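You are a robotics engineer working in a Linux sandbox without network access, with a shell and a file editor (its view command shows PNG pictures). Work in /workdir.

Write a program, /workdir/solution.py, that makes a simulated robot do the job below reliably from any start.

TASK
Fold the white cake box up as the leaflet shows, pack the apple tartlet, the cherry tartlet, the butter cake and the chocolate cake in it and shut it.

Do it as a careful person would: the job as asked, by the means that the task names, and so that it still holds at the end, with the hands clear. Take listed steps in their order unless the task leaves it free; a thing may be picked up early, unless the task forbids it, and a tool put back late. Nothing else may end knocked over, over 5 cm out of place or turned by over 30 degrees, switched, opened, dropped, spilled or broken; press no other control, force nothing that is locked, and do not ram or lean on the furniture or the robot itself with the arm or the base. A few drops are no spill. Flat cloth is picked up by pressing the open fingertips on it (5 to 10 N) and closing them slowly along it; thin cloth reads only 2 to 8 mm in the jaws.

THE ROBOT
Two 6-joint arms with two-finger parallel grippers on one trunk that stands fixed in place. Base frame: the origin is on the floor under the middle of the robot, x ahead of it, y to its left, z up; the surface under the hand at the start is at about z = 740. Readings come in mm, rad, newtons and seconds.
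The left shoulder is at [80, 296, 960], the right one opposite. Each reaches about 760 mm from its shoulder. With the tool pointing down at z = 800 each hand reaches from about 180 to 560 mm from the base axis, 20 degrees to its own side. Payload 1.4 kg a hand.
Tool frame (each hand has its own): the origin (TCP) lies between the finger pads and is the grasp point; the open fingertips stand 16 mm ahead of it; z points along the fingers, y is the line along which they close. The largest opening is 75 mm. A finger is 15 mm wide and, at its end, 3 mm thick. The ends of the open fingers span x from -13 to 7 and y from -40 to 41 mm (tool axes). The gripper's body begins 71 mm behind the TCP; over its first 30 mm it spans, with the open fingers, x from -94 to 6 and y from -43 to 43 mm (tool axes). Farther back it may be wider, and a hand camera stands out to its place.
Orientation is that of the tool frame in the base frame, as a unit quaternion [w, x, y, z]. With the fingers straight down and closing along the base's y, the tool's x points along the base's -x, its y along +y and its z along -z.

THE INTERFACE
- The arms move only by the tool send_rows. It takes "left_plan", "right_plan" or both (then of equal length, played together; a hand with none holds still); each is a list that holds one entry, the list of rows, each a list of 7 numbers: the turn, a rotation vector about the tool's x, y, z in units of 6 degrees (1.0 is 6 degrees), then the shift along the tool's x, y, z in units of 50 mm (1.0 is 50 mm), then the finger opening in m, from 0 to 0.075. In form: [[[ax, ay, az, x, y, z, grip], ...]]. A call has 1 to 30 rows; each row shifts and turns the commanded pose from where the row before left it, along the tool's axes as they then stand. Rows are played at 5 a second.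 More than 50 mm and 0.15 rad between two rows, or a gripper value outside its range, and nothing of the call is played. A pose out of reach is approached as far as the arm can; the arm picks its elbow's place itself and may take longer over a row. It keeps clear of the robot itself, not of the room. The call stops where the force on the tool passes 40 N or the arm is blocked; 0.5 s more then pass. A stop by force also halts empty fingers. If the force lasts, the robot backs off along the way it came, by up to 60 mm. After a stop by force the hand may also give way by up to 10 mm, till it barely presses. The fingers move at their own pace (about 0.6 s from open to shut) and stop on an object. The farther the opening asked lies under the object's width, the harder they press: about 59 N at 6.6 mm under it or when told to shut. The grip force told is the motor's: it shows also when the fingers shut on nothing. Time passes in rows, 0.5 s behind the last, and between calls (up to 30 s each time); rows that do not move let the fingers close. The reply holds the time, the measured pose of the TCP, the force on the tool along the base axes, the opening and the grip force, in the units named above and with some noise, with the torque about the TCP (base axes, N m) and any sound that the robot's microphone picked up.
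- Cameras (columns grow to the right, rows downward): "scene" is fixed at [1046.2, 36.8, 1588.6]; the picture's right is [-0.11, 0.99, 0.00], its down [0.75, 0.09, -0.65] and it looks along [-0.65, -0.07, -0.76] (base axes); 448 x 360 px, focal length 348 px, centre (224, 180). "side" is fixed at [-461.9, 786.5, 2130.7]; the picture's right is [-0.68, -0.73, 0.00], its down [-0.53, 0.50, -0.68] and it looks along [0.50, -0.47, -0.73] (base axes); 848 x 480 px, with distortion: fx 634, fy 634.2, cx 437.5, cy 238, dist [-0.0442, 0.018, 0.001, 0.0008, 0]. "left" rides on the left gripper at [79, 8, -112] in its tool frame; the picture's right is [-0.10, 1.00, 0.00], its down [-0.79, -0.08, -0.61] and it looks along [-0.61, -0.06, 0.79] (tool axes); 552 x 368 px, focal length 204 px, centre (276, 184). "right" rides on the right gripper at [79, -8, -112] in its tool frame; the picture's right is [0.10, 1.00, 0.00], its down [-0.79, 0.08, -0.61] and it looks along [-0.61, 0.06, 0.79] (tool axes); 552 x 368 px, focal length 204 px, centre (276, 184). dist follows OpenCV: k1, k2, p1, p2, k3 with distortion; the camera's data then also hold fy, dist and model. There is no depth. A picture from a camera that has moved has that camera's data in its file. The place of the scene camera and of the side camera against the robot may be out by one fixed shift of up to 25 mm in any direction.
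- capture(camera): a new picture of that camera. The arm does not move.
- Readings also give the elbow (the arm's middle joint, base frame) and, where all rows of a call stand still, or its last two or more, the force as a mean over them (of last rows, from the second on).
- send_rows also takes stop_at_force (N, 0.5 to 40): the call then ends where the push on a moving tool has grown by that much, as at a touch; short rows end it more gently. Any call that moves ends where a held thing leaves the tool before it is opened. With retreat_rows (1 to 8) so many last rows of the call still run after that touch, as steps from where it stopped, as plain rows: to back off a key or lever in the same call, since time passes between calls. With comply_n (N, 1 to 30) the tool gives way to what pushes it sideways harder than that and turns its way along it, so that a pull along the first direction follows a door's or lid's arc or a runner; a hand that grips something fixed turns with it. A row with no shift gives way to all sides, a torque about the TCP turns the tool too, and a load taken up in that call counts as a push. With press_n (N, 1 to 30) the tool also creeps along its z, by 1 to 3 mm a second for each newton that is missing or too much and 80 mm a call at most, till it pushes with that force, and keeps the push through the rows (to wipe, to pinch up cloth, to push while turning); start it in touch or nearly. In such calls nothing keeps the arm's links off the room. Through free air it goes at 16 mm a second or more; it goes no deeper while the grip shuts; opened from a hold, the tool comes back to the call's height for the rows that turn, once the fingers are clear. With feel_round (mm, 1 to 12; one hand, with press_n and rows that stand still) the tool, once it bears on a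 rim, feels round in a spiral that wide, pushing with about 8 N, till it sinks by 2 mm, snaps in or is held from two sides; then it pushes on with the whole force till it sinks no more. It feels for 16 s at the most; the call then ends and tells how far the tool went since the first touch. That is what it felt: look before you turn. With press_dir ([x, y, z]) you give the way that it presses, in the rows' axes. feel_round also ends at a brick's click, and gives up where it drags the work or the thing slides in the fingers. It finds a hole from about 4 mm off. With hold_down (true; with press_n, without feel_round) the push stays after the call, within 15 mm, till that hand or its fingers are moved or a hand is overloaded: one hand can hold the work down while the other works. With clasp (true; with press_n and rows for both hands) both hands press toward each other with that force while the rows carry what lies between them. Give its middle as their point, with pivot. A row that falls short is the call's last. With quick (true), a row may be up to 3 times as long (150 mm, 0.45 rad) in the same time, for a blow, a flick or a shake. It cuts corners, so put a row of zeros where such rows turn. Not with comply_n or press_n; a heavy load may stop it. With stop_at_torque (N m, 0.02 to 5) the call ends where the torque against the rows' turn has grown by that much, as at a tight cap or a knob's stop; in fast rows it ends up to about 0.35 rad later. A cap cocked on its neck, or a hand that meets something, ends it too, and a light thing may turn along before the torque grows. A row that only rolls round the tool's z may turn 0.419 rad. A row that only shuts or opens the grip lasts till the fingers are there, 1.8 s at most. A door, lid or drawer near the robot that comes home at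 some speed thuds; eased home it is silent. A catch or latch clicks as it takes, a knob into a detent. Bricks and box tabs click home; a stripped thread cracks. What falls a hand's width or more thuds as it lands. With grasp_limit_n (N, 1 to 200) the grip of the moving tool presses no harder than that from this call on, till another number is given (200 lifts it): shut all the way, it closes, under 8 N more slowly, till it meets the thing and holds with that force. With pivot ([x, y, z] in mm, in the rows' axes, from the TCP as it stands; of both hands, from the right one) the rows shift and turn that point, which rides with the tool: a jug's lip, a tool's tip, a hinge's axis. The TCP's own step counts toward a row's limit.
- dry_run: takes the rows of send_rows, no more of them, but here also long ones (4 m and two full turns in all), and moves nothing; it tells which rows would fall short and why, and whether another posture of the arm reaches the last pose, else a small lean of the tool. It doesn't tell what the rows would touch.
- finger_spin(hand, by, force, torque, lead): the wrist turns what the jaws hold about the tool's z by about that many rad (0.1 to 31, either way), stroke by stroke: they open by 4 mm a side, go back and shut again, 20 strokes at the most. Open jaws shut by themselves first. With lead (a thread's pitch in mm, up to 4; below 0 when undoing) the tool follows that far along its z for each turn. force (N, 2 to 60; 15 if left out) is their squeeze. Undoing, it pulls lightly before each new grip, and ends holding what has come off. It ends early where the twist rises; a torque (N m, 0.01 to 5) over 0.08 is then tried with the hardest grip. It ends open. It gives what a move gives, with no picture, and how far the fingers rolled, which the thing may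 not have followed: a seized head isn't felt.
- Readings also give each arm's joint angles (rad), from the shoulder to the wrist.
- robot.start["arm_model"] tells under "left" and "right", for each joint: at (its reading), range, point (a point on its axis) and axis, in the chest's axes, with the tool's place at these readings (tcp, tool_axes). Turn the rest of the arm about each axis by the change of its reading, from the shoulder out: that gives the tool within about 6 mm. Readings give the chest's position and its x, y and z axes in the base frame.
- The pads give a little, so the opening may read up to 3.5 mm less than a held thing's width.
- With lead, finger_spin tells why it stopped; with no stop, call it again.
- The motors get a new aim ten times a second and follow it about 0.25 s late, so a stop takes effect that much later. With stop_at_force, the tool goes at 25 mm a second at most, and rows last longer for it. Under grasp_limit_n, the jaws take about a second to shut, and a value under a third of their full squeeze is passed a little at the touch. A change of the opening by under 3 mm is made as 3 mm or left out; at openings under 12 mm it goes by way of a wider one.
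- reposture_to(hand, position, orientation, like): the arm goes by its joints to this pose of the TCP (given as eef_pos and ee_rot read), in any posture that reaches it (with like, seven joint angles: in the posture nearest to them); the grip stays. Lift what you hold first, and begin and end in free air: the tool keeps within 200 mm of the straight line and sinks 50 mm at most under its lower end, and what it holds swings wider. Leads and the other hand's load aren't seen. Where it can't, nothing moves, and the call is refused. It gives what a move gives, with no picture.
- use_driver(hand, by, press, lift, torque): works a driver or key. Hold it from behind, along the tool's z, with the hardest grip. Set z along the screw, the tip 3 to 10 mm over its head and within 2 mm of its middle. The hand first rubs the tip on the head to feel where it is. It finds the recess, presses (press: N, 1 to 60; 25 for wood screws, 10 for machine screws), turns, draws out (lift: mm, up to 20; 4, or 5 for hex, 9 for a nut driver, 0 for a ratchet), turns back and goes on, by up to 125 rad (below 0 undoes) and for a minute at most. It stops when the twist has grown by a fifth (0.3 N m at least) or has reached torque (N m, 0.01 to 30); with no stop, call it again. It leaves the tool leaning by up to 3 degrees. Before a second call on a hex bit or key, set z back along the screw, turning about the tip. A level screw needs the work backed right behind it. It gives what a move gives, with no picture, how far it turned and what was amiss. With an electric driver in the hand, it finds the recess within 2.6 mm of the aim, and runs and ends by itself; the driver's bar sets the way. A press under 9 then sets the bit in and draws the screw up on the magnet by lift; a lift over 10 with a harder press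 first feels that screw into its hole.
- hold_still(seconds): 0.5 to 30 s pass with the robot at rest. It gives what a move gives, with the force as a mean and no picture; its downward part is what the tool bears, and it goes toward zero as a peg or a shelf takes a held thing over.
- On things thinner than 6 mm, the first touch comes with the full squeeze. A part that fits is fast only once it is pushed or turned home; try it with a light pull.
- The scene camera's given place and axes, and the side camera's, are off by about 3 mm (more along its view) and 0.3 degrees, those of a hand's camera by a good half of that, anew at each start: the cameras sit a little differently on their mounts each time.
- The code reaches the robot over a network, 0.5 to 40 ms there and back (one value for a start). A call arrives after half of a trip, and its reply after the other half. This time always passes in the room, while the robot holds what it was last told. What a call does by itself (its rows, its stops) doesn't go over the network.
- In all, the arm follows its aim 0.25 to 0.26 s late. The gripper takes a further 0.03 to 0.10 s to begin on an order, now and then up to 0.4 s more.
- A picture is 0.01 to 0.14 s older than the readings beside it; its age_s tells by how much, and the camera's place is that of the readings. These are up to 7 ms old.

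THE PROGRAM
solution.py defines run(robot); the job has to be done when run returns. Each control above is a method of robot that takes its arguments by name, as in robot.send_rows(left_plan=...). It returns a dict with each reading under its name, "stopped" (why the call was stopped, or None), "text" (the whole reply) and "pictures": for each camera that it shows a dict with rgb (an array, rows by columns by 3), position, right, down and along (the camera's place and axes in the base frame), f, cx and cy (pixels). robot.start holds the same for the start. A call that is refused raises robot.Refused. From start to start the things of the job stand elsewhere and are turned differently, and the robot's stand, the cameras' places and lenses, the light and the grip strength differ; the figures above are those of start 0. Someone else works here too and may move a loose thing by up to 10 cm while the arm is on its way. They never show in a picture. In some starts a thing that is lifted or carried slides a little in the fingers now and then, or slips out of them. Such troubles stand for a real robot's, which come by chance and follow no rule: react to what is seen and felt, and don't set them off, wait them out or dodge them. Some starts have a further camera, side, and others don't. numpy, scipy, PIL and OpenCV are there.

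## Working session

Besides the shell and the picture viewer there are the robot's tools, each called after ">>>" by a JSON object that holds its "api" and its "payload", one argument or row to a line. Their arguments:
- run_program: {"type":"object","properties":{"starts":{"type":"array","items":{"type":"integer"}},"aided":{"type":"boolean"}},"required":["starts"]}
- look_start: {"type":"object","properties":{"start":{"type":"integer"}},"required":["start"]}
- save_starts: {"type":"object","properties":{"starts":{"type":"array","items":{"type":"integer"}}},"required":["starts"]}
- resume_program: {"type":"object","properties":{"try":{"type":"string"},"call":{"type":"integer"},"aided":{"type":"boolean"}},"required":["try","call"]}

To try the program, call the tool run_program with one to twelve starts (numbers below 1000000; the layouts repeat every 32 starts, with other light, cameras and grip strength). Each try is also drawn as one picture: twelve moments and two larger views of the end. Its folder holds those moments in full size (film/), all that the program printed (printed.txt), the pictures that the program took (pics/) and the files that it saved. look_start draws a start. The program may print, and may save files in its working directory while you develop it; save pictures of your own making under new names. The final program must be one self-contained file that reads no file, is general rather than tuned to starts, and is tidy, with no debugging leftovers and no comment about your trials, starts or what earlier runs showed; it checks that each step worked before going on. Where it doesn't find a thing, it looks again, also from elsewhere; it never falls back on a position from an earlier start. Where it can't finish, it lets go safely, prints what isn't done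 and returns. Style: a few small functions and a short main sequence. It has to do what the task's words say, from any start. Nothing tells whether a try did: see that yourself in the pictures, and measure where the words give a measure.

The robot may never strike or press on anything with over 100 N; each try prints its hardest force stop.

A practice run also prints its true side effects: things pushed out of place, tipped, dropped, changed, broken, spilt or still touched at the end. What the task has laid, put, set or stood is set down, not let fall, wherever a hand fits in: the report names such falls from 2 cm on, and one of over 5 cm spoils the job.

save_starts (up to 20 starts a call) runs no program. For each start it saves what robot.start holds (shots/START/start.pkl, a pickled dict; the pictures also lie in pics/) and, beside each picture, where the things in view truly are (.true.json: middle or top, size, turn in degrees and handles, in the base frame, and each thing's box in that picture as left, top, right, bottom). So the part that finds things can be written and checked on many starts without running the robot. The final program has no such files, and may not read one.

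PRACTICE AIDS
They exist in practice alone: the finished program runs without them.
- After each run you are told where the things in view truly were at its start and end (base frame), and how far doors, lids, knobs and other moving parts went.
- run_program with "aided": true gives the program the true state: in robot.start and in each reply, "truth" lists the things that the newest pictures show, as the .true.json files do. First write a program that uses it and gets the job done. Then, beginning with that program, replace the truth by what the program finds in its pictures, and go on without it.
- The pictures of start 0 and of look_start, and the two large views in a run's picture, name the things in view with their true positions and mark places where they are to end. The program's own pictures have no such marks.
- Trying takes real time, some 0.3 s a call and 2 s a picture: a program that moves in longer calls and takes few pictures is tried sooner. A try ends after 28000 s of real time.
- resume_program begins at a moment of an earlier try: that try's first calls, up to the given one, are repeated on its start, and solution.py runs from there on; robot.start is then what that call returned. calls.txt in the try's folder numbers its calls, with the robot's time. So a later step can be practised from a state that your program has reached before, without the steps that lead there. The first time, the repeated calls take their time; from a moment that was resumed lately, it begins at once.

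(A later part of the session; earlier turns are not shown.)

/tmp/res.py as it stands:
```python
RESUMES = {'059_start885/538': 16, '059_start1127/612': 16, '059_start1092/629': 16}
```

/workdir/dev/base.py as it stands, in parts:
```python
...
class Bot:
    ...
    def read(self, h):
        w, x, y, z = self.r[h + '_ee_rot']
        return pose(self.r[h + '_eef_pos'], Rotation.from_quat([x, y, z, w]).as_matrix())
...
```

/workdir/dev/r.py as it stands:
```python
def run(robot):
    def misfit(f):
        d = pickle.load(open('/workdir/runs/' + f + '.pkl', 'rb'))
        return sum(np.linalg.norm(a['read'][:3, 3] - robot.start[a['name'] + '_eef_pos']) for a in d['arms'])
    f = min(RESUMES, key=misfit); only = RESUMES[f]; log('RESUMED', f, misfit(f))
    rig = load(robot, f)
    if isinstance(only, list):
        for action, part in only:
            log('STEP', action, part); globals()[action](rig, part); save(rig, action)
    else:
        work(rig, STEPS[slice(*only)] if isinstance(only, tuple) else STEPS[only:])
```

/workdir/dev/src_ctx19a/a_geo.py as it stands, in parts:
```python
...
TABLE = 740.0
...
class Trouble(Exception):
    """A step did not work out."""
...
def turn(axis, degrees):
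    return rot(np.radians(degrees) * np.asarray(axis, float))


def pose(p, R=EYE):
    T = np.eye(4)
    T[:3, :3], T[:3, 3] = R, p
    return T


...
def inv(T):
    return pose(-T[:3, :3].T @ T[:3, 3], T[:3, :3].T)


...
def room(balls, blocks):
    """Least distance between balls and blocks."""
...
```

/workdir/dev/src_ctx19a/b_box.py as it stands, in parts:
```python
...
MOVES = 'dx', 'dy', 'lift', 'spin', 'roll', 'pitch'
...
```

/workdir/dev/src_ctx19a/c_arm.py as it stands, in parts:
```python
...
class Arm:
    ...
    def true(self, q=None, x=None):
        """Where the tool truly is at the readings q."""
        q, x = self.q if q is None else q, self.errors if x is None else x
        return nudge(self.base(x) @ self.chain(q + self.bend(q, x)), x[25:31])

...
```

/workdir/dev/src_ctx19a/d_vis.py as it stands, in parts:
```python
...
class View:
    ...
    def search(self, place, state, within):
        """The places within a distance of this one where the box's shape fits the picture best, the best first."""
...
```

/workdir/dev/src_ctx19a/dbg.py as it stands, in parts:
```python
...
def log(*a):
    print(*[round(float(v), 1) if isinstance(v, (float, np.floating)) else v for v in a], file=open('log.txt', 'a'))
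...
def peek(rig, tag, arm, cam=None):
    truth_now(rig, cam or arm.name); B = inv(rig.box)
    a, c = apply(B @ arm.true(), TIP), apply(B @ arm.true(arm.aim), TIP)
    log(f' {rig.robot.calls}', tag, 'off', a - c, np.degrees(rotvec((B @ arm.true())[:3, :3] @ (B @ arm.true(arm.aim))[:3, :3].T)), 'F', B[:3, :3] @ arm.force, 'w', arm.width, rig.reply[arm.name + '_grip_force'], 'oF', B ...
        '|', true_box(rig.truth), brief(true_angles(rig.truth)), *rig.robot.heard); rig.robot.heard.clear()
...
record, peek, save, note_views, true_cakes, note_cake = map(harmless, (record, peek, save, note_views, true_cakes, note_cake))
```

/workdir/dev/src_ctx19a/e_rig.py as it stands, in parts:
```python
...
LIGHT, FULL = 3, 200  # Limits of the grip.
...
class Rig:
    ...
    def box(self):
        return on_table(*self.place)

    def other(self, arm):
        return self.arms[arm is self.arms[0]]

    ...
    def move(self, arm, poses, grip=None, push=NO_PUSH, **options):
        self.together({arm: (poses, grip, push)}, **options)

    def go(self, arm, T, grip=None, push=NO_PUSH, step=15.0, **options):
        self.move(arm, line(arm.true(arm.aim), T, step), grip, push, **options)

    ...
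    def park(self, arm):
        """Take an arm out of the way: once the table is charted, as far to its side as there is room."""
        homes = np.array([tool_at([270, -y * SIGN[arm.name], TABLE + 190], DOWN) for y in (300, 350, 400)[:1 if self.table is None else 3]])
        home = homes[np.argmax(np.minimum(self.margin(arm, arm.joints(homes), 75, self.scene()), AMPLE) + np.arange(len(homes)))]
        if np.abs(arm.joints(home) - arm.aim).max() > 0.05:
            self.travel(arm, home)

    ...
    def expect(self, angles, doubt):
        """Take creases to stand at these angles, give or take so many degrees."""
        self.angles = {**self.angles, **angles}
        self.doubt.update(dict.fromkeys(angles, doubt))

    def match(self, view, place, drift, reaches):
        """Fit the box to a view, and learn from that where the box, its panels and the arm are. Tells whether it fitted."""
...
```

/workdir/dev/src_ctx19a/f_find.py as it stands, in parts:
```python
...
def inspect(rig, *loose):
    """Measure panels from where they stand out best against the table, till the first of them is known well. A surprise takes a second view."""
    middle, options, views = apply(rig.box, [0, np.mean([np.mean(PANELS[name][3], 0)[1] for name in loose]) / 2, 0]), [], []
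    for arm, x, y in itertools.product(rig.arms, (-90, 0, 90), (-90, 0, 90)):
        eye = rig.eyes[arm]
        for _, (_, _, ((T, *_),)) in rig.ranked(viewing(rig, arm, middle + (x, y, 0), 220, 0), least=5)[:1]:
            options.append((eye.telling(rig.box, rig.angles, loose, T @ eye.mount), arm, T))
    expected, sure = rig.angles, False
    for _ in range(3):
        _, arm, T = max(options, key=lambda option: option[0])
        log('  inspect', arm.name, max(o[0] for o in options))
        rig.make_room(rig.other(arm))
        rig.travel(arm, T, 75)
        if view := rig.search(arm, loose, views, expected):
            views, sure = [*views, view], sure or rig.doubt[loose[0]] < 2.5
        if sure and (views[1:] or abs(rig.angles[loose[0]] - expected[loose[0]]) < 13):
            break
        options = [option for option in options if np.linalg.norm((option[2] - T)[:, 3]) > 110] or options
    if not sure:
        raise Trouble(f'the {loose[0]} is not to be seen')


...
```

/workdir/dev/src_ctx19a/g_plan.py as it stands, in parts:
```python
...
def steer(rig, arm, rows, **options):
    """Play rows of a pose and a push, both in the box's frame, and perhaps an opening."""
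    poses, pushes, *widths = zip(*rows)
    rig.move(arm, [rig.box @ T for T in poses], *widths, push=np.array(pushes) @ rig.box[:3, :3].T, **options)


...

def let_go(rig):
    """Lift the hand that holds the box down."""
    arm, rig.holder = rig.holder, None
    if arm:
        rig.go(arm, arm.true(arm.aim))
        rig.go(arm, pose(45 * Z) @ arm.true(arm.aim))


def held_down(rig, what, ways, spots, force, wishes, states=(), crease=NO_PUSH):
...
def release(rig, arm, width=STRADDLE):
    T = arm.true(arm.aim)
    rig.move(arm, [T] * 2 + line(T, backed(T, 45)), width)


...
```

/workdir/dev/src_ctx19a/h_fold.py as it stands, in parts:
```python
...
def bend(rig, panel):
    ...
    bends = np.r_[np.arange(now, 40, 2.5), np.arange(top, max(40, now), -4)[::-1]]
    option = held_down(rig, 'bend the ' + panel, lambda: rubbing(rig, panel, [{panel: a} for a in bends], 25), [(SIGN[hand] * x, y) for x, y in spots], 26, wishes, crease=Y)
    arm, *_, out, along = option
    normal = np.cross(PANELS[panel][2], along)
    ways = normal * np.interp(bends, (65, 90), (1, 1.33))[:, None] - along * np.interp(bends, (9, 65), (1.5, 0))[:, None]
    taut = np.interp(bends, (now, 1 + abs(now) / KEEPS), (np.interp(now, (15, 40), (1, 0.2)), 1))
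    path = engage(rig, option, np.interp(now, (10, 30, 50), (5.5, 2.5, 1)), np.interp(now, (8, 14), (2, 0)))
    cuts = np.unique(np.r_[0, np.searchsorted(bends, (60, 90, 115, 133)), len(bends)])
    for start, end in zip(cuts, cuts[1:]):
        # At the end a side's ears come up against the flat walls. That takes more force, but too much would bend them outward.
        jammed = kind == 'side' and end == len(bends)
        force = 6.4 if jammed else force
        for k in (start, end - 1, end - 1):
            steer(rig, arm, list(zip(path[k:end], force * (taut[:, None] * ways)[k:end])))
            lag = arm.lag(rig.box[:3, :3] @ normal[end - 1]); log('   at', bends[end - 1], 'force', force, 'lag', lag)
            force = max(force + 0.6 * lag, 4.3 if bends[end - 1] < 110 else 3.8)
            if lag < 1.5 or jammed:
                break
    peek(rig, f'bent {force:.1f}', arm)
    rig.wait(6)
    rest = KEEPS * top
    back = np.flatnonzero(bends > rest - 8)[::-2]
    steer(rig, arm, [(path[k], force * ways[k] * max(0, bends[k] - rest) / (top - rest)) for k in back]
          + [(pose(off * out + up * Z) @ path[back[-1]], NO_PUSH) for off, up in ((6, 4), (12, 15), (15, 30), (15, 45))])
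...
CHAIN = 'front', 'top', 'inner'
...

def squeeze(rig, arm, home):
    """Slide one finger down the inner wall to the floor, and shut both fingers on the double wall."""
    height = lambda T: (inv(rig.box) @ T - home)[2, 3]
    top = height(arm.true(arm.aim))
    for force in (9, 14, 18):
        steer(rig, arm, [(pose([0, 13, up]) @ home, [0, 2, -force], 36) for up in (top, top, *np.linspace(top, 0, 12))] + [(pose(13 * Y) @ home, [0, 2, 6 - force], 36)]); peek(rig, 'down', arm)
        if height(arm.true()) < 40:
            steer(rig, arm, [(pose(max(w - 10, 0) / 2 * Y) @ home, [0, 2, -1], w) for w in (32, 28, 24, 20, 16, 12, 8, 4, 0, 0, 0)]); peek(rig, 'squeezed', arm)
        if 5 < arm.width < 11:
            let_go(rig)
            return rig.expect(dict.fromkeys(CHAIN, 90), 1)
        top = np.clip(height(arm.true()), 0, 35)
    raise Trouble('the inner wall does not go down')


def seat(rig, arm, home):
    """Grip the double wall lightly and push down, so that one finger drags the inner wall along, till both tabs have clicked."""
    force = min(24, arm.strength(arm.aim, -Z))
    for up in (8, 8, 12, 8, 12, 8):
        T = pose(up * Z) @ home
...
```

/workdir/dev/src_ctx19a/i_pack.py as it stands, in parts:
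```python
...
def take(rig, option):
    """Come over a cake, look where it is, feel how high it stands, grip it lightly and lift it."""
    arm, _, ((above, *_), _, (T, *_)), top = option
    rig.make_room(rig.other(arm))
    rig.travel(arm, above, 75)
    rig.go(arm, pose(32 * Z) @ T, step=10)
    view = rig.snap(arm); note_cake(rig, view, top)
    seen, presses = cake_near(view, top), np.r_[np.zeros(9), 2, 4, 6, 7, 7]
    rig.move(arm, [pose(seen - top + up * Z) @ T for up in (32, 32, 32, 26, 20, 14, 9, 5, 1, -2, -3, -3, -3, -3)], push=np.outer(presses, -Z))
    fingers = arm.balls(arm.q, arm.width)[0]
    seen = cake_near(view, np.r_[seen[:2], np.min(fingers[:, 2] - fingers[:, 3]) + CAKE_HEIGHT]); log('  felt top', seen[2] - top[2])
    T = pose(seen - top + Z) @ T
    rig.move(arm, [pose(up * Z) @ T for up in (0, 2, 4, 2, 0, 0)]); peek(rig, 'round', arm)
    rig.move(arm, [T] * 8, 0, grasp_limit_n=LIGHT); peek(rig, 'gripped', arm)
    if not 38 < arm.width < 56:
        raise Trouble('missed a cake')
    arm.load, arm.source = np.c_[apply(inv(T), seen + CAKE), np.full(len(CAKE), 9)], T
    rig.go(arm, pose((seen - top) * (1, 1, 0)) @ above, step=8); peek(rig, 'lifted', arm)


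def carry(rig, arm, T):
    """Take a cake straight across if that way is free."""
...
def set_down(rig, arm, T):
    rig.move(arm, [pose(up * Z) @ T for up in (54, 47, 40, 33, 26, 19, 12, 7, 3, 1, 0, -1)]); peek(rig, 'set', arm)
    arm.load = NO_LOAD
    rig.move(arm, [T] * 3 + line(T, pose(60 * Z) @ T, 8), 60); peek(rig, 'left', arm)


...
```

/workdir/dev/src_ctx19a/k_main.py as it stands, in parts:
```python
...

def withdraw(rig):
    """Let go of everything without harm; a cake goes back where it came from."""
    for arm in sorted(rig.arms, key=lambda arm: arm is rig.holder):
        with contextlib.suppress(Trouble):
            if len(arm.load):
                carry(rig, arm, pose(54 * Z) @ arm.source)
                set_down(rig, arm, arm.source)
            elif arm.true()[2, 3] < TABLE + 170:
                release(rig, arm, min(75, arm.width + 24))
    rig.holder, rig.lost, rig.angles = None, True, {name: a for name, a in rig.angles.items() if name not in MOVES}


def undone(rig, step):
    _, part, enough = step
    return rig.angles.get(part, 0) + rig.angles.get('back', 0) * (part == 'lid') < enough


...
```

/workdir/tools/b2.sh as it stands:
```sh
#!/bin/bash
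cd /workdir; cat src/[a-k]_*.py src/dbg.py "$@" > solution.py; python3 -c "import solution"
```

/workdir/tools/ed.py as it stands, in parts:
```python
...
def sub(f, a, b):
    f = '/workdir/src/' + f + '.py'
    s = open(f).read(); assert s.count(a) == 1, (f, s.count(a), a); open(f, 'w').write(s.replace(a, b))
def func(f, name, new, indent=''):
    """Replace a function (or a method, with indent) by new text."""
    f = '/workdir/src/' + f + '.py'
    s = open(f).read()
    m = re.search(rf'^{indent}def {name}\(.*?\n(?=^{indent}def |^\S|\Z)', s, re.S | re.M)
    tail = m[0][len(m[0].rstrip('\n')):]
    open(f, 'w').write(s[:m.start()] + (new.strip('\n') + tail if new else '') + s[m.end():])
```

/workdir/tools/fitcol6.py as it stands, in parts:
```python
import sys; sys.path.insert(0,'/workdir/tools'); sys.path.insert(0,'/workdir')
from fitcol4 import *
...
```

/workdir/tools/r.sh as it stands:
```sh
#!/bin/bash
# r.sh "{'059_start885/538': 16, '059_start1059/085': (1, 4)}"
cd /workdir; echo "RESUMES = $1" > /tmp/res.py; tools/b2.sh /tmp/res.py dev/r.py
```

```bash
cd /workdir; cat > tools/edges.py <<'E'
import sys, glob, re
rows = []
for f in sorted(g for n in sys.argv[1:] for g in glob.glob(f'/workdir/runs/{n}_*/log.txt')):
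    T = open(f).read()
    for part in T.split('STEP ')[1:]:
        m = re.match(r'bend (\w)\w+ (\w)', part)
        if not m or ' bent ' not in part: continue
        k = m[1] + m[2]; L = part.split('\n')
        e = [l for l in L if ' edge off' in l][0]; b = [l for l in L if ' bent ' in l][0]; p = [l for l in L if l.startswith('plan bend')][-1]
        g = lambda s: float((re.search(rf'\b{k}=([-\d.]+)', s) or [0, 'nan'])[1])
        off = lambda s: ' '.join(v.rjust(5) for v in re.search(r'off \[([^]]*)\]', s)[1].split())
        lags = [float(l.split()[-1]) for l in L if l.startswith('   at ')]
        rows.append((k[1], g(e), f"{f.split('/')[3][:3]} {f.split('/')[3][9:]:5} {k} cost {re.search(r', ([0-9.]+)', p)[1]:4} edge {g(e):5} off {off(e)} | bent {g(b):5} off {off(b)} lags {lags}"))
for r in sorted(rows): print(r[2])
E
python3 tools/edges.py 066 073 | cut -c1-150
```

```text
066 1323  rs cost 7.5  edge   9.2 off  -2.5  -4.8   2.6 | bent 143.0 off    3.  -6.5   5.5 lags [0.4, -1.1, -1.3, -0.3, 1.7]
066 1447  rs cost 14.5 edge  10.0 off  12.5  -7.2    0. | bent 147.9 off  -1.2  -5.5   6.3 lags [-0.8, -2.4, -2.1, -0.9, 1.9]
066 1190  ls cost 1.0  edge  10.4 off   3.9  -1.5   1.8 | bent 139.8 off  -1.9   -1.   7.4 lags [0.3, -1.0, -0.8, -0.3, 2.7]
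066 1356  ls cost 0.0  edge  10.4 off   0.7  -0.4   4.5 | bent 142.2 off  -0.7  -1.6   8.1 lags [0.3, -1.2, -1.1, 0.1, 3.3]
073 1951  ls cost 4.8  edge  10.6 off   1.7   2.9   1.8 | bent 142.2 off  -1.2   4.1   8.1 lags [0.6, -1.4, -2.0, -0.8, 2.8]
073 1816  ls cost 3.0  edge  10.8 off   3.8   1.7   1.6 | bent 135.7 off   3.5   8.2   4.6 lags [-1.1, -1.6, -1.3, 0.9, 1.1]
066 1153  ls cost 4.8  edge  11.2 off   3.4   1.4   1.6 | bent 141.3 off  -1.1   3.6   7.3 lags [-0.9, -1.2, -1.2, -0.6, 2.6]
066 1522  ls cost 3.0  edge  11.2 off    3.   -1.   2.2 | bent 139.5 off  -0.4   3.5   6.5 lags [-0.2, -0.8, -0.5, 0.0, 2.5]
073 1257  ls cost 3.0  edge  11.2 off   2.1   2.4   2.3 | bent 142.9 off   3.4   3.9   8.8 lags [-0.7, -1.2, -1.4, -1.3, 4.6]
073 1715  ls cost 1.0  edge  11.2 off   4.4  -1.8   1.3 | bent 138.3 off   0.5   1.4   8.3 lags [-0.5, -0.8, -0.8, 0.7, 2.7]
073 1782  rs cost 8.5  edge  11.2 off  -1.7   1.7   1.7 | bent 145.0 off   4.7   3.1   6.8 lags [-0.5, -1.0, -0.8, -0.0, 2.1]
073 1916  ls cost 14.5 edge  11.4 off   1.9  -7.3    1. | bent 147.6 off  -0.8 -11.1   2.5 lags [-0.3, -1.3, -1.7, -1.7, 0.8]
066 1389  ls cost 3.0  edge  11.6 off   2.6  -0.9    2. | bent 140.3 off   0.4   3.5   7.5 lags [-0.5, -1.1, -1.3, -0.6, 3.0]
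073 1648  ls cost 4.8  edge  11.6 off   1.9   2.7   2.3 | bent 142.4 off  -4.7   4.2   4.3 lags [0.0, -0.5, -1.1, -1.2, 2.3]
073 1681  ls cost 3.0  edge  11.6 off   2.5   2.1   2.1 | bent 141.7 off   2.8   7.8   5.9 lags [-0.6, -1.1, -1.9, -2.1, 2.7]
066 1257  ls cost 4.8  edge  11.9 off   1.3   3.3   3.5 | bent 144.4 off   -2.   4.8   5.9 lags [-0.4, -0.8, -0.7, -0.6, 3.0]
066 1290  ls cost 3.0  edge  12.7 off   3.8  -1.2   2.3 | bent 138.2 off  -2.2   3.4   5.2 lags [-0.7, -0.7, -1.1, -0.2, 1.9]
073 1602  ls cost 4.8  edge  12.7 off   3.6   3.7    2. | bent 139.9 off  -3.3   5.8   6.8 lags [-0.4, -0.9, -1.3, -0.7, 3.1]
073 1849  rs cost 3.8  edge  13.0 off  -4.5   3.7   2.9 | bent 142.9 off   1.5   3.7   7.6 lags [-0.4, -1.2, -1.5, -0.6, 2.7]
066 1224  ls cost 4.8  edge  13.1 off   2.6   2.2   1.3 | bent 140.5 off  -3.7   5.1   5.5 lags [-0.9, -1.6, -1.3, -0.9, 2.5]
066 1323  ls cost 12.5 edge  13.2 off   3.5  -2.6  -0.4 | bent  13.2 off   6.3 -33.3  -17. lags [-1.7, -4.1, -5.0, -5.2]
066 1493  ls cost 2.0  edge  13.2 off   2.6    0.   1.7 | bent 139.5 off  -2.5  -2.9   6.6 lags [-0.2, -0.6, -0.6, 0.5, 2.7]
066 1522  rs cost 0.0  edge  13.2 off  -2.8  -0.5   1.9 | bent 141.9 off    4.  -0.5   5.3 lags [-0.1, -0.8, -0.6, -1.0, 2.8]
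066 1411  ls cost 2.0  edge  13.4 off   2.7  -1.5   3.6 | bent 142.8 off  -2.6  -1.7    6. lags [-0.6, -0.4, -0.8, -0.3, 3.8]
073 1748  ls cost 1.0  edge  13.5 off    4.  -1.4   1.6 | bent 137.3 off  -1.1    5.   4.7 lags [-1.2, -0.4, -0.3, 0.8, 2.0]
073 1916  rs cost 1.0  edge  13.5 off  -4.9   0.6    3. | bent 140.1 off  -1.1   3.9   9.2 lags [-0.9, -1.0, -1.5, -0.1, 3.1]
066 1257  rs cost 3.8  edge  14.0 off  -6.6  -2.1  -2.6 | bent  14.0 off -16.7 -17.3 -14.5 lags [-3.1, -6.1, -6.3, -6.5]
073 1748  rs cost 3.0  edge  14.1 off  -4.8  -0.2   1.3 | bent 140.2 off  -1.6   4.3   6.2 lags [-0.7, -1.0, -1.9, -2.3, 2.1]
066 1447  ls cost 10.5 edge  14.2 off   2.1  -6.3    2. | bent 144.4 off  -8.7  -5.4   2.6 lags [-0.5, 0.3, -0.2, -0.1, 1.3]
066 1153  rs cost 7.5  edge  14.3 off  -1.5  -3.1   1.7 | bent 143.3 off   6.6  -3.5    5. lags [-0.0, -0.9, -0.8, -0.2, 2.0]
073 1257  rs cost 3.8  edge  14.3 off  -6.4  -2.5  -0.2 | bent  14.3 off -15.2 -15.8 -14.5 lags [-4.2, -6.3, -5.8, -6.0]
066 1290  rs cost 0.0  edge  14.6 off  -3.2   1.6   4.1 | bent 143.3 off   0.8  -0.8    7. lags [-0.7, -1.0, -0.5, -0.9, 3.8]
073 1882  ls cost 11.5 edge  14.8 off   3.8   1.4    3. | bent 142.6 off  -9.5   2.1   4.8 lags [-0.3, -0.3, -0.6, 0.1, 1.6]
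066 1323  ls cost 3.0  edge  15.4 off   5.5  -0.2   2.7 | bent  64.3 off -11.2   3.6 -16.5 lags [-0.5, -0.8, 0.3, 0.6, -3.3]
073 1882  rs cost 11.5 edge  15.4 off  -5.9  -4.2   0.9 | bent 145.7 off  -0.3  -5.9   8.1 lags [-1.0, -1.7, -1.9, -1.0, 3.5]
073 1849  ls cost 12.5 edge  15.6 off   4.4  -2.7   1.7 | bent 147.5 off  -2.7  -5.2   4.4 lags [-0.4, -0.5, -1.4, -0.5, 1.2]
066 1493  rs cost 2.0  edge  16.0 off   -3.   1.3   2.8 | bent 139.3 off   9.4   2.3   1.9 lags [-0.6, -0.4, -0.7, -0.2, 1.8]
073 1951  rs cost 9.5  edge  16.4 off  13.3  -5.3    1. | bent 144.5 off    1.  -2.9   6.5 lags [-0.3, -0.5, -0.7, -0.3, 2.5]
073 1715  rs cost 4.8  edge  17.7 off  -5.3   2.7   1.4 | bent 140.2 off   3.8   5.8   5.3 lags [-0.9, -1.2, -1.5, -0.7, 2.7]
073 1648  rs cost 12.5 edge  18.1 off  -0.7  -1.7   2.5 | bent 143.3 off   6.3  -6.9    3. lags [-1.2, -0.9, -0.8, -0.4, 1.1]
066 1224  rs cost 1.0  edge  18.2 off  -5.2  -3.2   1.6 | bent 138.5 off   5.2   0.3   4.7 lags [-0.8, 0.1, -0.2, -0.3, 2.5]
073 1816  rs cost 0.0  edge  18.5 off  -5.1   1.3   2.9 | bent 139.5 off   5.7   0.9   5.9 lags [-1.0, -0.4, -0.5, 0.4, 2.8]
066 1190  rs cost 4.8  edge  18.6 off  -4.2   0.3   1.6 | bent 139.2 off   3.2   6.2   5.1 lags [-1.0, -0.9, -0.8, 0.6, 2.2]
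066 1356  rs cost 12.5 edge  19.0 off  -1.5  -1.9   1.2 | bent 142.9 off   7.1  -5.5   4.3 lags [-0.7, -0.7, -0.7, -0.2, 1.5]
066 1323  ls cost 1.0  edge  20.1 off   6.8   0.1   4.7 | bent  64.1 off  -12.   2.9 -16.8 lags [-1.1, -0.8, 0.5, 0.2, -3.2]
073 1782  ls cost 7.8  edge  20.1 off   3.2    0.   1.4 | bent 142.5 off  -8.8   0.5   4.6 lags [-0.3, -0.3, -0.5, 0.1, 2.8]
066 1411  rs cost 12.5 edge  21.8 off  -2.8   -2.   1.9 | bent 145.3 off   5.1 -11.9   0.3 lags [-1.5, -0.4, -0.8, -1.2, 0.5]
073 1681  rs cost 12.5 edge  21.9 off  -2.1   -5.   0.1 | bent 143.2 off   9.9  -9.7   0.7 lags [-1.1, 0.4, -0.5, -0.7, 0.9]
066 1257  rs cost 3.8  edge  25.5 off  -9.4   0.2   3.5 | bent 137.6 off  12.9   1.5  -0.2 lags [-1.0, 0.4, 1.3, 0.1, 1.5]
073 1257  rs cost 3.8  edge  26.3 off  -9.5  -0.7   3.9 | bent  69.8 off  28.2   1.9 -13.9 lags [-0.9, 0.2, 1.3, 1.9, 1.7, 1.3, -0.1]
073 1602  rs cost 9.5  edge  27.0 off  -3.8  -7.8  -1.2 | bent  69.6 off  24.4 -23.1 -17.2 lags [-0.5, 0.5, 1.4, -0.5, -1.5]
066 1389  rs cost 9.5  edge  30.8 off  -7.5  -2.6  -0.2 | bent 138.4 off  13.7 -10.5   -2. lags [-0.9, 0.2, 0.9, -0.3, 0.9]
066 1257  rs cost 3.8  edge  32.1 off -13.3  -1.3   3.2 | bent  69.6 off   28.   1.7 -17.2 lags [-0.7, 0.3, 1.1, 1.9, 1.6, 1.2, -1.0]
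073 1257  rs cost 4.8  edge  34.6 off -15.4  -3.2   2.8 | bent  69.6 off  24.4   2.4 -13.5 lags [-0.6, -0.5, 0.9, 1.4, -0.5]
066 1323  ls cost 9.5  edge  37.3 off  -0.3  -0.5  -0.4 | bent 141.3 off  -4.7   -5.   3.9 lags [-0.1, -0.1, -0.4, -0.2, 1.3]
073 1602  rs cost 4.8  edge  40.1 off  -3.3  -2.5  -2.8 | bent 140.4 off  10.2  -3.1   2.9 lags [-0.5, 0.1, 0.1, -0.5, 2.4]
073 1257  rs cost 3.8  edge  46.3 off  -2.2  -4.9  -5.3 | bent 138.9 off  10.8  -2.8   3.5 lags [0.3, -0.7, -0.9, -0.2, 2.1]
066 1447  lw cost 2.0  edge   7.1 off   2.7  -3.7   1.7 | bent 149.2 off   3.9  -0.1   3.5 lags [-0.3, -0.9, -1.0, 0.3, 0.5]
073 1715  lw cost 2.0  edge   7.2 off    2.    0.   1.6 | bent 152.8 off   5.4   3.3   3.5 lags [-0.5, -1.2, -1.7, -1.2, 0.3]
066 1493  lw cost 2.0  edge   7.4 off   0.3  -1.6   1.9 | bent 164.8 off    5.   0.6  -3.7 lags [0.7, -1.4, -1.5, -0.9, -1.7]
073 1816  lw cost 2.0  edge   7.5 off   1.1  -0.4   1.3 | bent 154.5 off   7.7   3.2   3.1 lags [0.1, -1.5, -2.2, -1.3, -0.1]
066 1153  lw cost 5.8  edge   7.6 off   2.7  -0.1   2.1 | bent 156.6 off   6.9   3.8    3. lags [0.4, -1.4, -1.7, -0.8, -0.0]
066 1190  lw cost 5.8  edge   7.6 off   3.6  -1.1   1.2 | bent 156.0 off   5.3   1.5   1.8 lags [0.5, -1.1, -1.1, -0.2, -0.1]
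073 1681  lw cost 2.0  edge   7.7 off   0.8  -2.9   1.5 | bent 159.0 off   6.3   0.1  -0.1 lags [0.6, -1.9, -1.4, -0.5, -0.8]
066 1290  lw cost 2.0  edge   7.8 off   1.1  -0.9   1.7 | bent 157.3 off   6.8   1.9   1.4 lags [0.9, -1.7, -1.9, -0.2, -0.4]
073 1951  lw cost 2.0  edge   7.9 off   0.9  -0.6   1.8 | bent 153.5 off   7.7    4.    3. lags [-0.5, -1.4, -1.6, -0.0, -0.1]
073 1648  lw cost 2.0  edge   8.0 off   1.5  -0.9   1.8 | bent 156.3 off    6.   2.6   1.9 lags [0.1, -1.6, -1.7, -0.5, -0.1]
073 1916  lw cost 2.0  edge   8.1 off   2.3   0.5   1.8 | bent 154.2 off   8.3   7.5   3.1 lags [-0.7, -1.5, -1.6, -1.4, -0.3]
066 1356  lw cost 5.8  edge   8.2 off   2.1  -3.7   1.8 | bent 155.5 off   3.9   1.1   1.6 lags [0.5, -0.9, -0.9, 0.2, -0.0]
073 1782  lw cost 5.8  edge   8.2 off   1.3  -0.8   1.5 | bent 160.4 off   1.9   1.2  -1.3 lags [0.6, -0.5, -0.6, 0.6, -0.5]
073 1849  lw cost 2.0  edge   8.2 off   2.4    1.   1.9 | bent 154.5 off   1.5   2.4   0.1 lags [-0.2, -0.7, -0.6, -0.3, -0.1]
066 1522  lw cost 2.0  edge   8.3 off    3.  -0.3   1.1 | bent 149.2 off   5.9   2.1   4.1 lags [-0.1, -1.3, -1.4, -0.8, 0.5]
066 1257  lw cost 2.0  edge   8.5 off   0.9  -0.1   1.8 | bent 154.8 off   3.6   4.7   1.3 lags [-0.7, -1.0, -0.7, 1.0, -0.0]
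066 1224  lw cost 5.8  edge   8.6 off   1.3   0.5   2.1 | bent 155.6 off   3.7   5.3   2.1 lags [-0.0, -0.4, -0.6, 0.3, 0.2]
073 1257  lw cost 2.0  edge   8.8 off   0.7    2.   1.9 | bent 157.2 off   1.7   2.8  -0.3 lags [0.1, 0.0, -0.1, 0.0, -0.2]
066 1323  lw cost 2.0  edge   9.2 off    2.  -2.2   2.2 | bent  67.3 off -16.1   1.1 -13.9 lags [-1.3, -0.2, -0.6, 0.7, -1.8]
066 1389  lw cost 2.0  edge  11.5 off   1.8  -0.6   1.4 | bent 151.2 off   0.8   2.9   1.5 lags [-0.5, -0.5, -0.7, 0.5, 0.4]
073 1715  rw cost 4.8  edge  11.7 off  -1.5  -2.2   2.3 | bent 159.5 off  -0.9  -1.3  -0.1 lags [1.0, -1.0, -0.8, -0.3, -0.1]
073 1816  rw cost 8.5  edge  12.1 off  -0.9  -3.5   2.7 | bent 167.4 off   2.4  -2.3  -3.2 lags [1.3, -0.9, -0.8, -0.1, -0.5]
073 1882  lw cost 2.0  edge  12.2 off   2.1  -1.1   1.5 | bent 145.0 off   0.2   5.3   3.4 lags [-0.2, -0.6, -0.7, 0.0, 0.9]
073 1257  rw cost 8.5  edge  12.3 off  -1.1  -2.5   2.1 | bent 165.6 off   2.6  -1.3  -3.2 lags [1.0, -0.8, -0.7, -0.8, -0.5]
066 1522  rw cost 8.5  edge  12.4 off  -2.6  -1.7   2.5 | bent 164.7 off   1.9  -1.3   -3. lags [1.1, -0.6, -0.9, -0.6, -0.5]
073 1648  rw cost 4.8  edge  12.6 off  -2.8  -0.5   2.7 | bent 162.0 off   2.8  -0.6  -2.9 lags [1.4, 0.2, -1.2, -1.2, -0.5]
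066 1389  rw cost 4.8  edge  12.7 off  -3.1  -0.8   2.2 | bent 155.9 off   0.2  -0.6  -0.1 lags [0.5, -0.4, -0.5, -0.3, -0.0]
066 1190  rw cost 8.5  edge  12.8 off   -1.  -1.7   1.6 | bent 163.9 off   0.3  -2.2  -2.1 lags [0.9, -0.8, -0.6, -0.3, -0.4]
073 1916  rw cost 0.0  edge  12.8 off  -4.4   -1.   2.2 | bent 152.5 off  -3.4   2.7   2.4 lags [-1.0, -0.5, -1.2, -0.5, 0.2]
066 1290  rw cost 4.8  edge  13.2 off  -2.4   0.3   2.1 | bent 160.4 off   0.1   1.3  -1.7 lags [1.1, -0.7, -1.0, -0.0, -0.5]
066 1447  rw cost 8.5  edge  13.6 off  -2.6   -2.   1.5 | bent 163.1 off   0.1  -3.1  -2.5 lags [0.9, -0.8, -0.8, -0.9, -0.6]
073 1882  rw cost 0.0  edge  13.6 off  -0.2  -1.1   1.9 | bent 172.0 off  -1.5  -0.7  -7.1 lags [-0.5, -0.1, -0.5, -0.2, -2.1]
073 1951  rw cost 4.8  edge  13.6 off  -2.7  -0.4   2.5 | bent 159.6 off   0.4  -1.2  -1.5 lags [1.2, -0.7, -0.8, -0.4, -0.4]
073 1681  rw cost 8.5  edge  13.7 off   -2.  -3.1   2.3 | bent 166.6 off   4.3  -2.5  -4.7 lags [1.2, -0.6, -0.5, -0.6, -0.7]
066 1356  rw cost 4.8  edge  13.8 off  -3.2  -1.3   1.6 | bent 164.3 off   0.4  -1.4  -3.5 lags [0.8, -1.1, -0.7, -1.3, -0.9]
066 1153  rw cost 8.5  edge  14.4 off   -3.   -4.   2.3 | bent 159.2 off   1.5  -4.1  -0.7 lags [0.0, -0.5, -0.5, -0.5, 0.0]
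066 1257  rw cost 4.8  edge  14.6 off   0.1  -0.7   4.6 | bent 160.1 off   0.5  -1.4  -0.8 lags [1.0, -0.5, 0.2, -0.7, -0.2]
073 1602  lw cost 5.8  edge  14.8 off    3.  -1.8   2.6 | bent 156.9 off   1.5   3.1  -0.4 lags [-0.0, 0.5, 0.6, 0.7, -0.3]
066 1323  rw cost 4.8  edge  15.0 off   -3.   0.4   3.1 | bent 159.3 off   1.9   0.6  -2.2 lags [-0.1, 0.5, 0.4, -0.5, -0.4]
066 1493  rw cost 8.5  edge  15.6 off   -4.  -2.7   2.6 | bent 163.7 off    2.  -2.8  -3.2 lags [0.1, 0.7, 0.3, -0.3, -0.5]
066 1224  rw cost 4.8  edge  15.7 off  -1.7   0.2   1.8 | bent 162.2 off   3.2   0.6  -3.6 lags [0.3, 0.3, -0.5, -0.5, -0.6]
073 1782  rw cost 8.5  edge  16.1 off  -1.1  -0.3   1.3 | bent 168.1 off   5.3  -0.1  -5.3 lags [-0.1, 1.1, 0.2, 0.4, -0.7]
073 1849  rw cost 4.8  edge  16.3 off  -2.2  -1.3   2.4 | bent 163.9 off   3.3  -1.3  -4.3 lags [0.4, 0.4, 0.2, 0.2, -0.8]
073 1602  rw cost 9.5  edge  16.6 off  -1.9  -1.4   2.2 | bent 160.5 off   3.2  -1.5  -2.1 lags [-0.2, 0.2, 0.2, 0.2, -0.1]
066 1323  lw cost 2.0  edge  63.1 off   3.2  -0.7   2.3 | bent 154.5 off   3.3   3.1   0.8 lags [-1.1, -1.5, -0.1, -0.1]
```

```bash
cd /workdir; cat > /tmp/e.py <<'E'
import sys; sys.path.insert(0,'/workdir/tools')
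from ed import *
func('g_plan', 'let_go', '''def let_go(rig):
    """Lift the hand that holds the box down, as far as the other arm leaves room."""
    arm, rig.holder = rig.holder, None
    if arm:
        rig.go(arm, arm.true(arm.aim))
        with contextlib.suppress(Trouble):
            rig.go(arm, pose(45 * Z) @ arm.true(arm.aim))
''')
func('h_fold', 'squeeze', '''def squeeze(rig, arm, home):
    """Slide one finger down the inner wall to the floor, and shut both fingers on the double wall.
    A wall that sticks on the ears would give way to a hard push with a snap, so then the fingers draw it on by shutting halfway."""
    height, force = lambda q: (inv(rig.box) @ arm.true(q) - home)[2, 3], 9
    astride = lambda up, push, width: (pose([0, max(width - 10, 0) / 2, up]) @ home, [0, 2, -push], width)
    while force < 16:
        top, low = height(arm.aim), max(min(height(arm.aim), height(arm.q)) - 12, 0)
        steer(rig, arm, [astride(up, force, 36) for up in (top, *np.linspace(top, low, 5))]); peek(rig, f'down {height(arm.q):.1f}', arm)
        if height(arm.q) < 8:
            steer(rig, arm, [astride(0, 3, 36)] + [astride(0, 1, width) for width in (32, 28, 24, 20, 16, 12, 8, 4, 0, 0, 0)]); peek(rig, 'squeezed', arm)
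            if 5 < arm.width < 11:
                return rig.expect(dict.fromkeys(CHAIN, 90), 1)
            force += 3
        elif height(arm.q) > low + 6:
            steer(rig, arm, [astride(low, force, width) for width in (32, 30, 28, 26, 24, 22, 20, 18, 16)]); peek(rig, f'drawn {height(arm.q):.1f}', arm)
            steer(rig, arm, [astride(height(arm.q) + 3, push, width) for push, width in ((6, 16), (3, 16), (2, 22), (2, 29), (2, 36), (4, 36), (6, 36))])
            force += 1.5
    raise Trouble('the inner wall does not go down')
''')
sub('h_fold', '''        squeeze(rig, arm, home)
        seat(''', '''        squeeze(rig, arm, home)
        let_go(rig)
        with contextlib.suppress(Trouble):
            rig.park(rig.other(arm))
        seat(''')
func('k_main', 'withdraw', '''def withdraw(rig):
    """Let go of everything without harm; a cake goes back where it came from. A hand that the other one hinders gets a second turn."""
    turns = sorted(rig.arms, key=lambda arm: arm is rig.holder)
    for arm in turns:
        try:
            if len(arm.load):
                carry(rig, arm, pose(54 * Z) @ arm.source)
                set_down(rig, arm, arm.source)
            elif arm.true()[2, 3] < TABLE + 170:
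                shut_on_nothing = arm.width < 1
                release(rig, arm, min(75, arm.width + 24))
                rig.move(arm, [arm.true(arm.aim)] * 3, arm.grip if shut_on_nothing else 75)
        except Trouble:
            turns += [arm] * (len(turns) < 3)
    rig.holder, rig.lost, rig.angles = None, True, {name: a for name, a in rig.angles.items() if name not in MOVES}
''')
sub('i_pack', '''    rig.move(arm, [pose(up * Z) @ T for up in (0, 2, 4, 2, 0, 0)]); peek(rig, 'round', arm)
    rig.move(arm, [T] * 8, 0, grasp_limit_n=LIGHT); peek(rig, 'gripped', arm)
''', '''    for _ in range(3):
        rig.move(arm, [pose(up * Z) @ T for up in (0, 2, 4, 2, 0, 0)], 75); peek(rig, 'round', arm)
        rig.move(arm, [T] * 8, 0, grasp_limit_n=LIGHT); peek(rig, 'gripped', arm)
        if arm.width < 48:  # Any wider, the fingers barely touch.
            break
''')
sub('h_fold', '''    for start, end in zip(cuts, cuts[1:]):
''', '''    pull = 0
    for start, end in zip(cuts, cuts[1:]):
''')
sub('h_fold', '''force * (taut[:, None] * ways)[k:end])))
            lag = arm.lag(rig.box[:3, :3] @ normal[end - 1]); log('   at', bends[end - 1], 'force', force, 'lag', lag)
''', '''(force * taut[:, None] * ways + pull * along)[k:end])))
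            lag, deep = (arm.lag(rig.box[:3, :3] @ way[end - 1]) for way in (normal, along)); log('   at', bends[end - 1], 'force', force, 'deep', deep, 'lag', lag)
            # A fingertip that has slid toward the crease has too little leverage, and is drawn back out.
            pull = 1.5 * np.clip(deep - 1, 0, 3) * (bends[end - 1] < 100)
''')
E
python3 /tmp/e.py; tools/r.sh "{'073_start1257/065': (2, 3), '073_start1602/096': (2, 3)}"; cat tools/ed.py
```

```text
import re
def sub(f, a, b):
    f = '/workdir/src/' + f + '.py'
    s = open(f).read(); assert s.count(a) == 1, (f, s.count(a), a); open(f, 'w').write(s.replace(a, b))
def func(f, name, new, indent=''):
    """Replace a function (or a method, with indent) by new text."""
    f = '/workdir/src/' + f + '.py'
    s = open(f).read()
    m = re.search(rf'^{indent}def {name}\(.*?\n(?=^{indent}def |^\S|\Z)', s, re.S | re.M)
    tail = m[0][len(m[0].rstrip('\n')):]
    open(f, 'w').write(s[:m.start()] + (new.strip('\n') + tail if new else '') + s[m.end():])
```

>>> {"api": "resume_program", "payload": {
  "try": "073_start1257",
  "call": 65,
  "aided": true
}}

```text
start 1257: the program ran to its end; ended at 243 s after 30 calls; force stops 0; side effects: none; picture: runs/076_start1257/film.png
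truly, at the start (base frame, mm): white cake box middle [408.0, -30.0, 741.0], turned -46.0 degrees; apple tartlet middle [275.0, 255.0, 757.0], turned -10.0 degrees; white cake box inside top [409.0, -29.0, 743.0], turned -46.0 degrees; cherry tartlet middle [290.0, 340.0, 757.0], turned 30.0 degrees; butter cake middle [400.0, -293.0, 757.0], turned -162.0 degrees; chocolate cake middle [324.0, -334.0, 757.0], turned -122.0 degrees; white cake box right front ear middle [412.0, -179.0, 741.0], turned to -0.0 degrees (shut 90.0, open 0.0); white cake box wall top middle [318.0, -116.0, 741.0], turned to -0.0 degrees (shut 90.0, open 0.0); white cake box left side middle [332.0, 49.0, 741.0], turned to 0.0 degrees (shut 90.0, open 0.0); white cake box inner wall middle [299.0, -135.0, 741.0], turned to 0.0 degrees (shut 90.0, open 0.0); white cake box front wall middle [337.0, -98.0, 741.0], turned to -0.0 degrees (shut 90.0, open 0.0); white cake box left back ear middle [403.0, 116.0, 741.0], turned to 0.0 degrees (shut 90.0, open 0.0); white cake box right side middle [484.0, -110.0, 741.0], turned to 0.0 degrees (shut 90.0, open 0.0); cake board middle [362.0, -314.0, 744.0], turned 118.0 degrees; white cake box left front ear middle [260.0, -20.0, 741.0], turned to -0.0 degrees (shut 90.0, open 0.0); white cake box left lid wing middle [479.0, 175.0, 741.0], turned to 0.0 degrees (shut 90.0, open 0.0)
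truly, at the end (base frame, mm): white cake box middle [406.0, -24.0, 742.0], turned -43.0 degrees; apple tartlet middle [275.0, 255.0, 757.0], turned -10.0 degrees; white cake box inside top [408.0, -23.0, 743.0], turned -43.0 degrees; cherry tartlet middle [290.0, 340.0, 757.0], turned 30.0 degrees; butter cake middle [400.0, -293.0, 757.0], turned -162.0 degrees; chocolate cake middle [324.0, -334.0, 757.0], turned -122.0 degrees; tartlet board middle [283.0, 298.0, 744.0], turned -10.0 degrees; cake board middle [362.0, -314.0, 744.0], turned 118.0 degrees; white cake box right front ear middle [406.0, -159.0, 765.0], turned to -6.1 degrees (shut 90.0, open 0.0); white cake box inner wall middle [303.0, -134.0, 742.0], turned to -0.0 degrees (shut 90.0, open 0.0); white cake box left lid wing middle [465.0, 186.0, 742.0], turned to 1.4 degrees (shut 90.0, open 0.0); white cake box wall top middle [321.0, -115.0, 742.0], turned to -0.0 degrees (shut 90.0, open 0.0); white cake box left back ear middle [393.0, 122.0, 745.0], turned to 0.5 degrees (shut 90.0, open 0.0); white cake box front wall middle [340.0, -95.0, 742.0], turned to 0.3 degrees (shut 90.0, open 0.0); white cake box left side middle [326.0, 51.0, 745.0], turned to 9.2 degrees (shut 90.0, open 0.0); white cake box right side middle [471.0, -84.0, 765.0], turned to 84.2 degrees (shut 90.0, open 0.0)
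truly, parts that move: white cake box right front ear turns from 90 (shut) to 0 (open) degrees: -0 at the start, -17.7 to 0.1 on the way, -6.1 at the end; white cake box wall top turns from 90 (shut) to 0 (open) degrees: -0 at the start, -0 to -0 on the way, -0 at the end; white cake box left side turns from 90 (shut) to 0 (open) degrees: 0 at the start, 0 to 30.4 on the way, 9.2 at the end; white cake box inner wall turns from 90 (shut) to 0 (open) degrees: 0 at the start, 0 to 0 on the way, -0 at the end; white cake box front wall turns from 90 (shut) to 0 (open) degrees: -0 at the start, -0 to 3.5 on the way, 0.3 at the end; white cake box left back ear turns from 90 (shut) to 0 (open) degrees: 0 at the start, 0 to 0.5 on the way, 0.5 at the end; white cake box right side turns from 90 (shut) to 0 (open) degrees: 0 at the start, 0 to 142.5 on the way, 84.2 at the end; white cake box left front ear turns from 90 (shut) to 0 (open) degrees: -0 at the start, -0 to 0.1 on the way, 0.1 at the end
```

```bash
cd /workdir; sed -E 's/\[[^]]*\] F/F/' runs/076_start1257/log.txt | cut -c1-200
```

```text
RESUMED 073_start1257/065 0.6
STEP bend right side 158.8
SAVED 065 at call 65
plan bend the right side ('right', 4.8) ('left', np.float64(7.1))
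  look70 124 126 189 [ 0.6  1.4  2.  -0.2 -0.1 -0.4] rs:23~2/29 
  look75 169 177 223 [-3.2 -0.3 -1.7 -0.1  0.2 -0.2]  
   felt -0.7
 78 edge off [-15.5  -1.8   3.4] F [4.6 3.3 3. ] w 44.5 0.8 oF [-0.1  0.1 20.8] | [407. -30. 741. -47.   0.] ls=9.2 rs=35.0
   at 56.0 force 4.3 deep 4.0 lag -0.6
   at 88.0 force 4.3 deep -2.6 lag -2.0
   at 112.0 force 4.3 deep -1.2 lag -2.5
   at 132.0 force 3.8 deep -1.2 lag -0.8
   at 156.0 force 6.4 deep -0.7 lag 2.3
 84 bent 7.8 off [-0.8  0.3  9.3] F [3.2 1.5 9.7] w 44.5 0.0 oF [ 0.4 -0.8 20.2] | [407. -24. 741. -43.   0.] ls=9.2 rbe=-14.1 rfe=-14.1 rs=141.4
 89 set off [-0.7 -0.  -0.7] F [-0.3 -0.6 -0.7] w 44.5 0.0 oF [ 0.3  0.1 -0.6] | [406. -24. 742. -43.   0.] ls=9.2 rbe=-6.0 rfe=-6.1 rs=84.2
  inspect left 32.8
  look93 118 136 164 [-4.1  2.3  5.7 -0.3 -3.7  1.5] rs:89~1/84 rfe:-8~1/-6 rbe:-7~1/-6 
```

```bash
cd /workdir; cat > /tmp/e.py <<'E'
import sys; sys.path.insert(0,'/workdir/tools')
from ed import *
sub('h_fold', "pull = 1.5 * np.clip(deep - 1, 0, 3) *", "pull = np.clip(deep - 1.5, 0, 2.5) *")
E
python3 /tmp/e.py; tools/r.sh "{'073_start1257/065': (2, 3), '073_start1602/096': (2, 3)}"
```

```text
(no output)
```

>>> {"api": "resume_program", "payload": {
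  "try": "073_start1257",
  "call": 65,
  "aided": true
}}

```text
start 1257: the program ran to its end; ended at 260 s after 35 calls; force stops 0; side effects: none; picture: runs/077_start1257/film.png
truly, at the start (base frame, mm): white cake box middle [408.0, -30.0, 741.0], turned -46.0 degrees; apple tartlet middle [275.0, 255.0, 757.0], turned -10.0 degrees; white cake box inside top [409.0, -29.0, 743.0], turned -46.0 degrees; cherry tartlet middle [290.0, 340.0, 757.0], turned 30.0 degrees; butter cake middle [400.0, -293.0, 757.0], turned -162.0 degrees; chocolate cake middle [324.0, -334.0, 757.0], turned -122.0 degrees; white cake box right front ear middle [412.0, -179.0, 741.0], turned to -0.0 degrees (shut 90.0, open 0.0); white cake box wall top middle [318.0, -116.0, 741.0], turned to -0.0 degrees (shut 90.0, open 0.0); white cake box left side middle [332.0, 49.0, 741.0], turned to 0.0 degrees (shut 90.0, open 0.0); white cake box inner wall middle [299.0, -135.0, 741.0], turned to 0.0 degrees (shut 90.0, open 0.0); white cake box front wall middle [337.0, -98.0, 741.0], turned to -0.0 degrees (shut 90.0, open 0.0); white cake box left back ear middle [403.0, 116.0, 741.0], turned to 0.0 degrees (shut 90.0, open 0.0); white cake box right side middle [484.0, -110.0, 741.0], turned to 0.0 degrees (shut 90.0, open 0.0); cake board middle [362.0, -314.0, 744.0], turned 118.0 degrees; white cake box left front ear middle [260.0, -20.0, 741.0], turned to -0.0 degrees (shut 90.0, open 0.0); white cake box left lid wing middle [479.0, 175.0, 741.0], turned to 0.0 degrees (shut 90.0, open 0.0)
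truly, at the end (base frame, mm): white cake box middle [406.0, -22.0, 742.0], turned -42.0 degrees; apple tartlet middle [275.0, 255.0, 757.0], turned -10.0 degrees; white cake box inside top [407.0, -21.0, 743.0], turned -42.0 degrees; cherry tartlet middle [290.0, 340.0, 757.0], turned 30.0 degrees; butter cake middle [400.0, -293.0, 757.0], turned -162.0 degrees; chocolate cake middle [324.0, -334.0, 757.0], turned -122.0 degrees; tartlet board middle [283.0, 298.0, 744.0], turned -10.0 degrees; cake board middle [362.0, -314.0, 744.0], turned 118.0 degrees; white cake box right front ear middle [406.0, -156.0, 765.0], turned to -1.2 degrees (shut 90.0, open 0.0); white cake box inner wall middle [305.0, -134.0, 742.0], turned to -0.0 degrees (shut 90.0, open 0.0); white cake box left lid wing middle [461.0, 189.0, 742.0], turned to 1.4 degrees (shut 90.0, open 0.0); white cake box wall top middle [323.0, -115.0, 742.0], turned to -0.0 degrees (shut 90.0, open 0.0); white cake box left back ear middle [390.0, 124.0, 745.0], turned to 0.5 degrees (shut 90.0, open 0.0); white cake box front wall middle [341.0, -95.0, 742.0], turned to 0.3 degrees (shut 90.0, open 0.0); white cake box left side middle [325.0, 52.0, 745.0], turned to 9.2 degrees (shut 90.0, open 0.0); white cake box right side middle [473.0, -82.0, 765.0], turned to 83.0 degrees (shut 90.0, open 0.0)
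truly, parts that move: white cake box right front ear turns from 90 (shut) to 0 (open) degrees: -0 at the start, -13.6 to 0.1 on the way, -1.2 at the end; white cake box wall top turns from 90 (shut) to 0 (open) degrees: -0 at the start, -0 to -0 on the way, -0 at the end; white cake box left side turns from 90 (shut) to 0 (open) degrees: 0 at the start, 0 to 9.2 on the way, 9.2 at the end; white cake box inner wall turns from 90 (shut) to 0 (open) degrees: 0 at the start, 0 to 0 on the way, -0 at the end; white cake box front wall turns from 90 (shut) to 0 (open) degrees: -0 at the start, -0 to 0.8 on the way, 0.3 at the end; white cake box left back ear turns from 90 (shut) to 0 (open) degrees: 0 at the start, 0 to 0.5 on the way, 0.5 at the end; white cake box right side turns from 90 (shut) to 0 (open) degrees: 0 at the start, 0 to 141 on the way, 83 at the end; white cake box left front ear turns from 90 (shut) to 0 (open) degrees: -0 at the start, -0 to 0.1 on the way, 0.1 at the end
```

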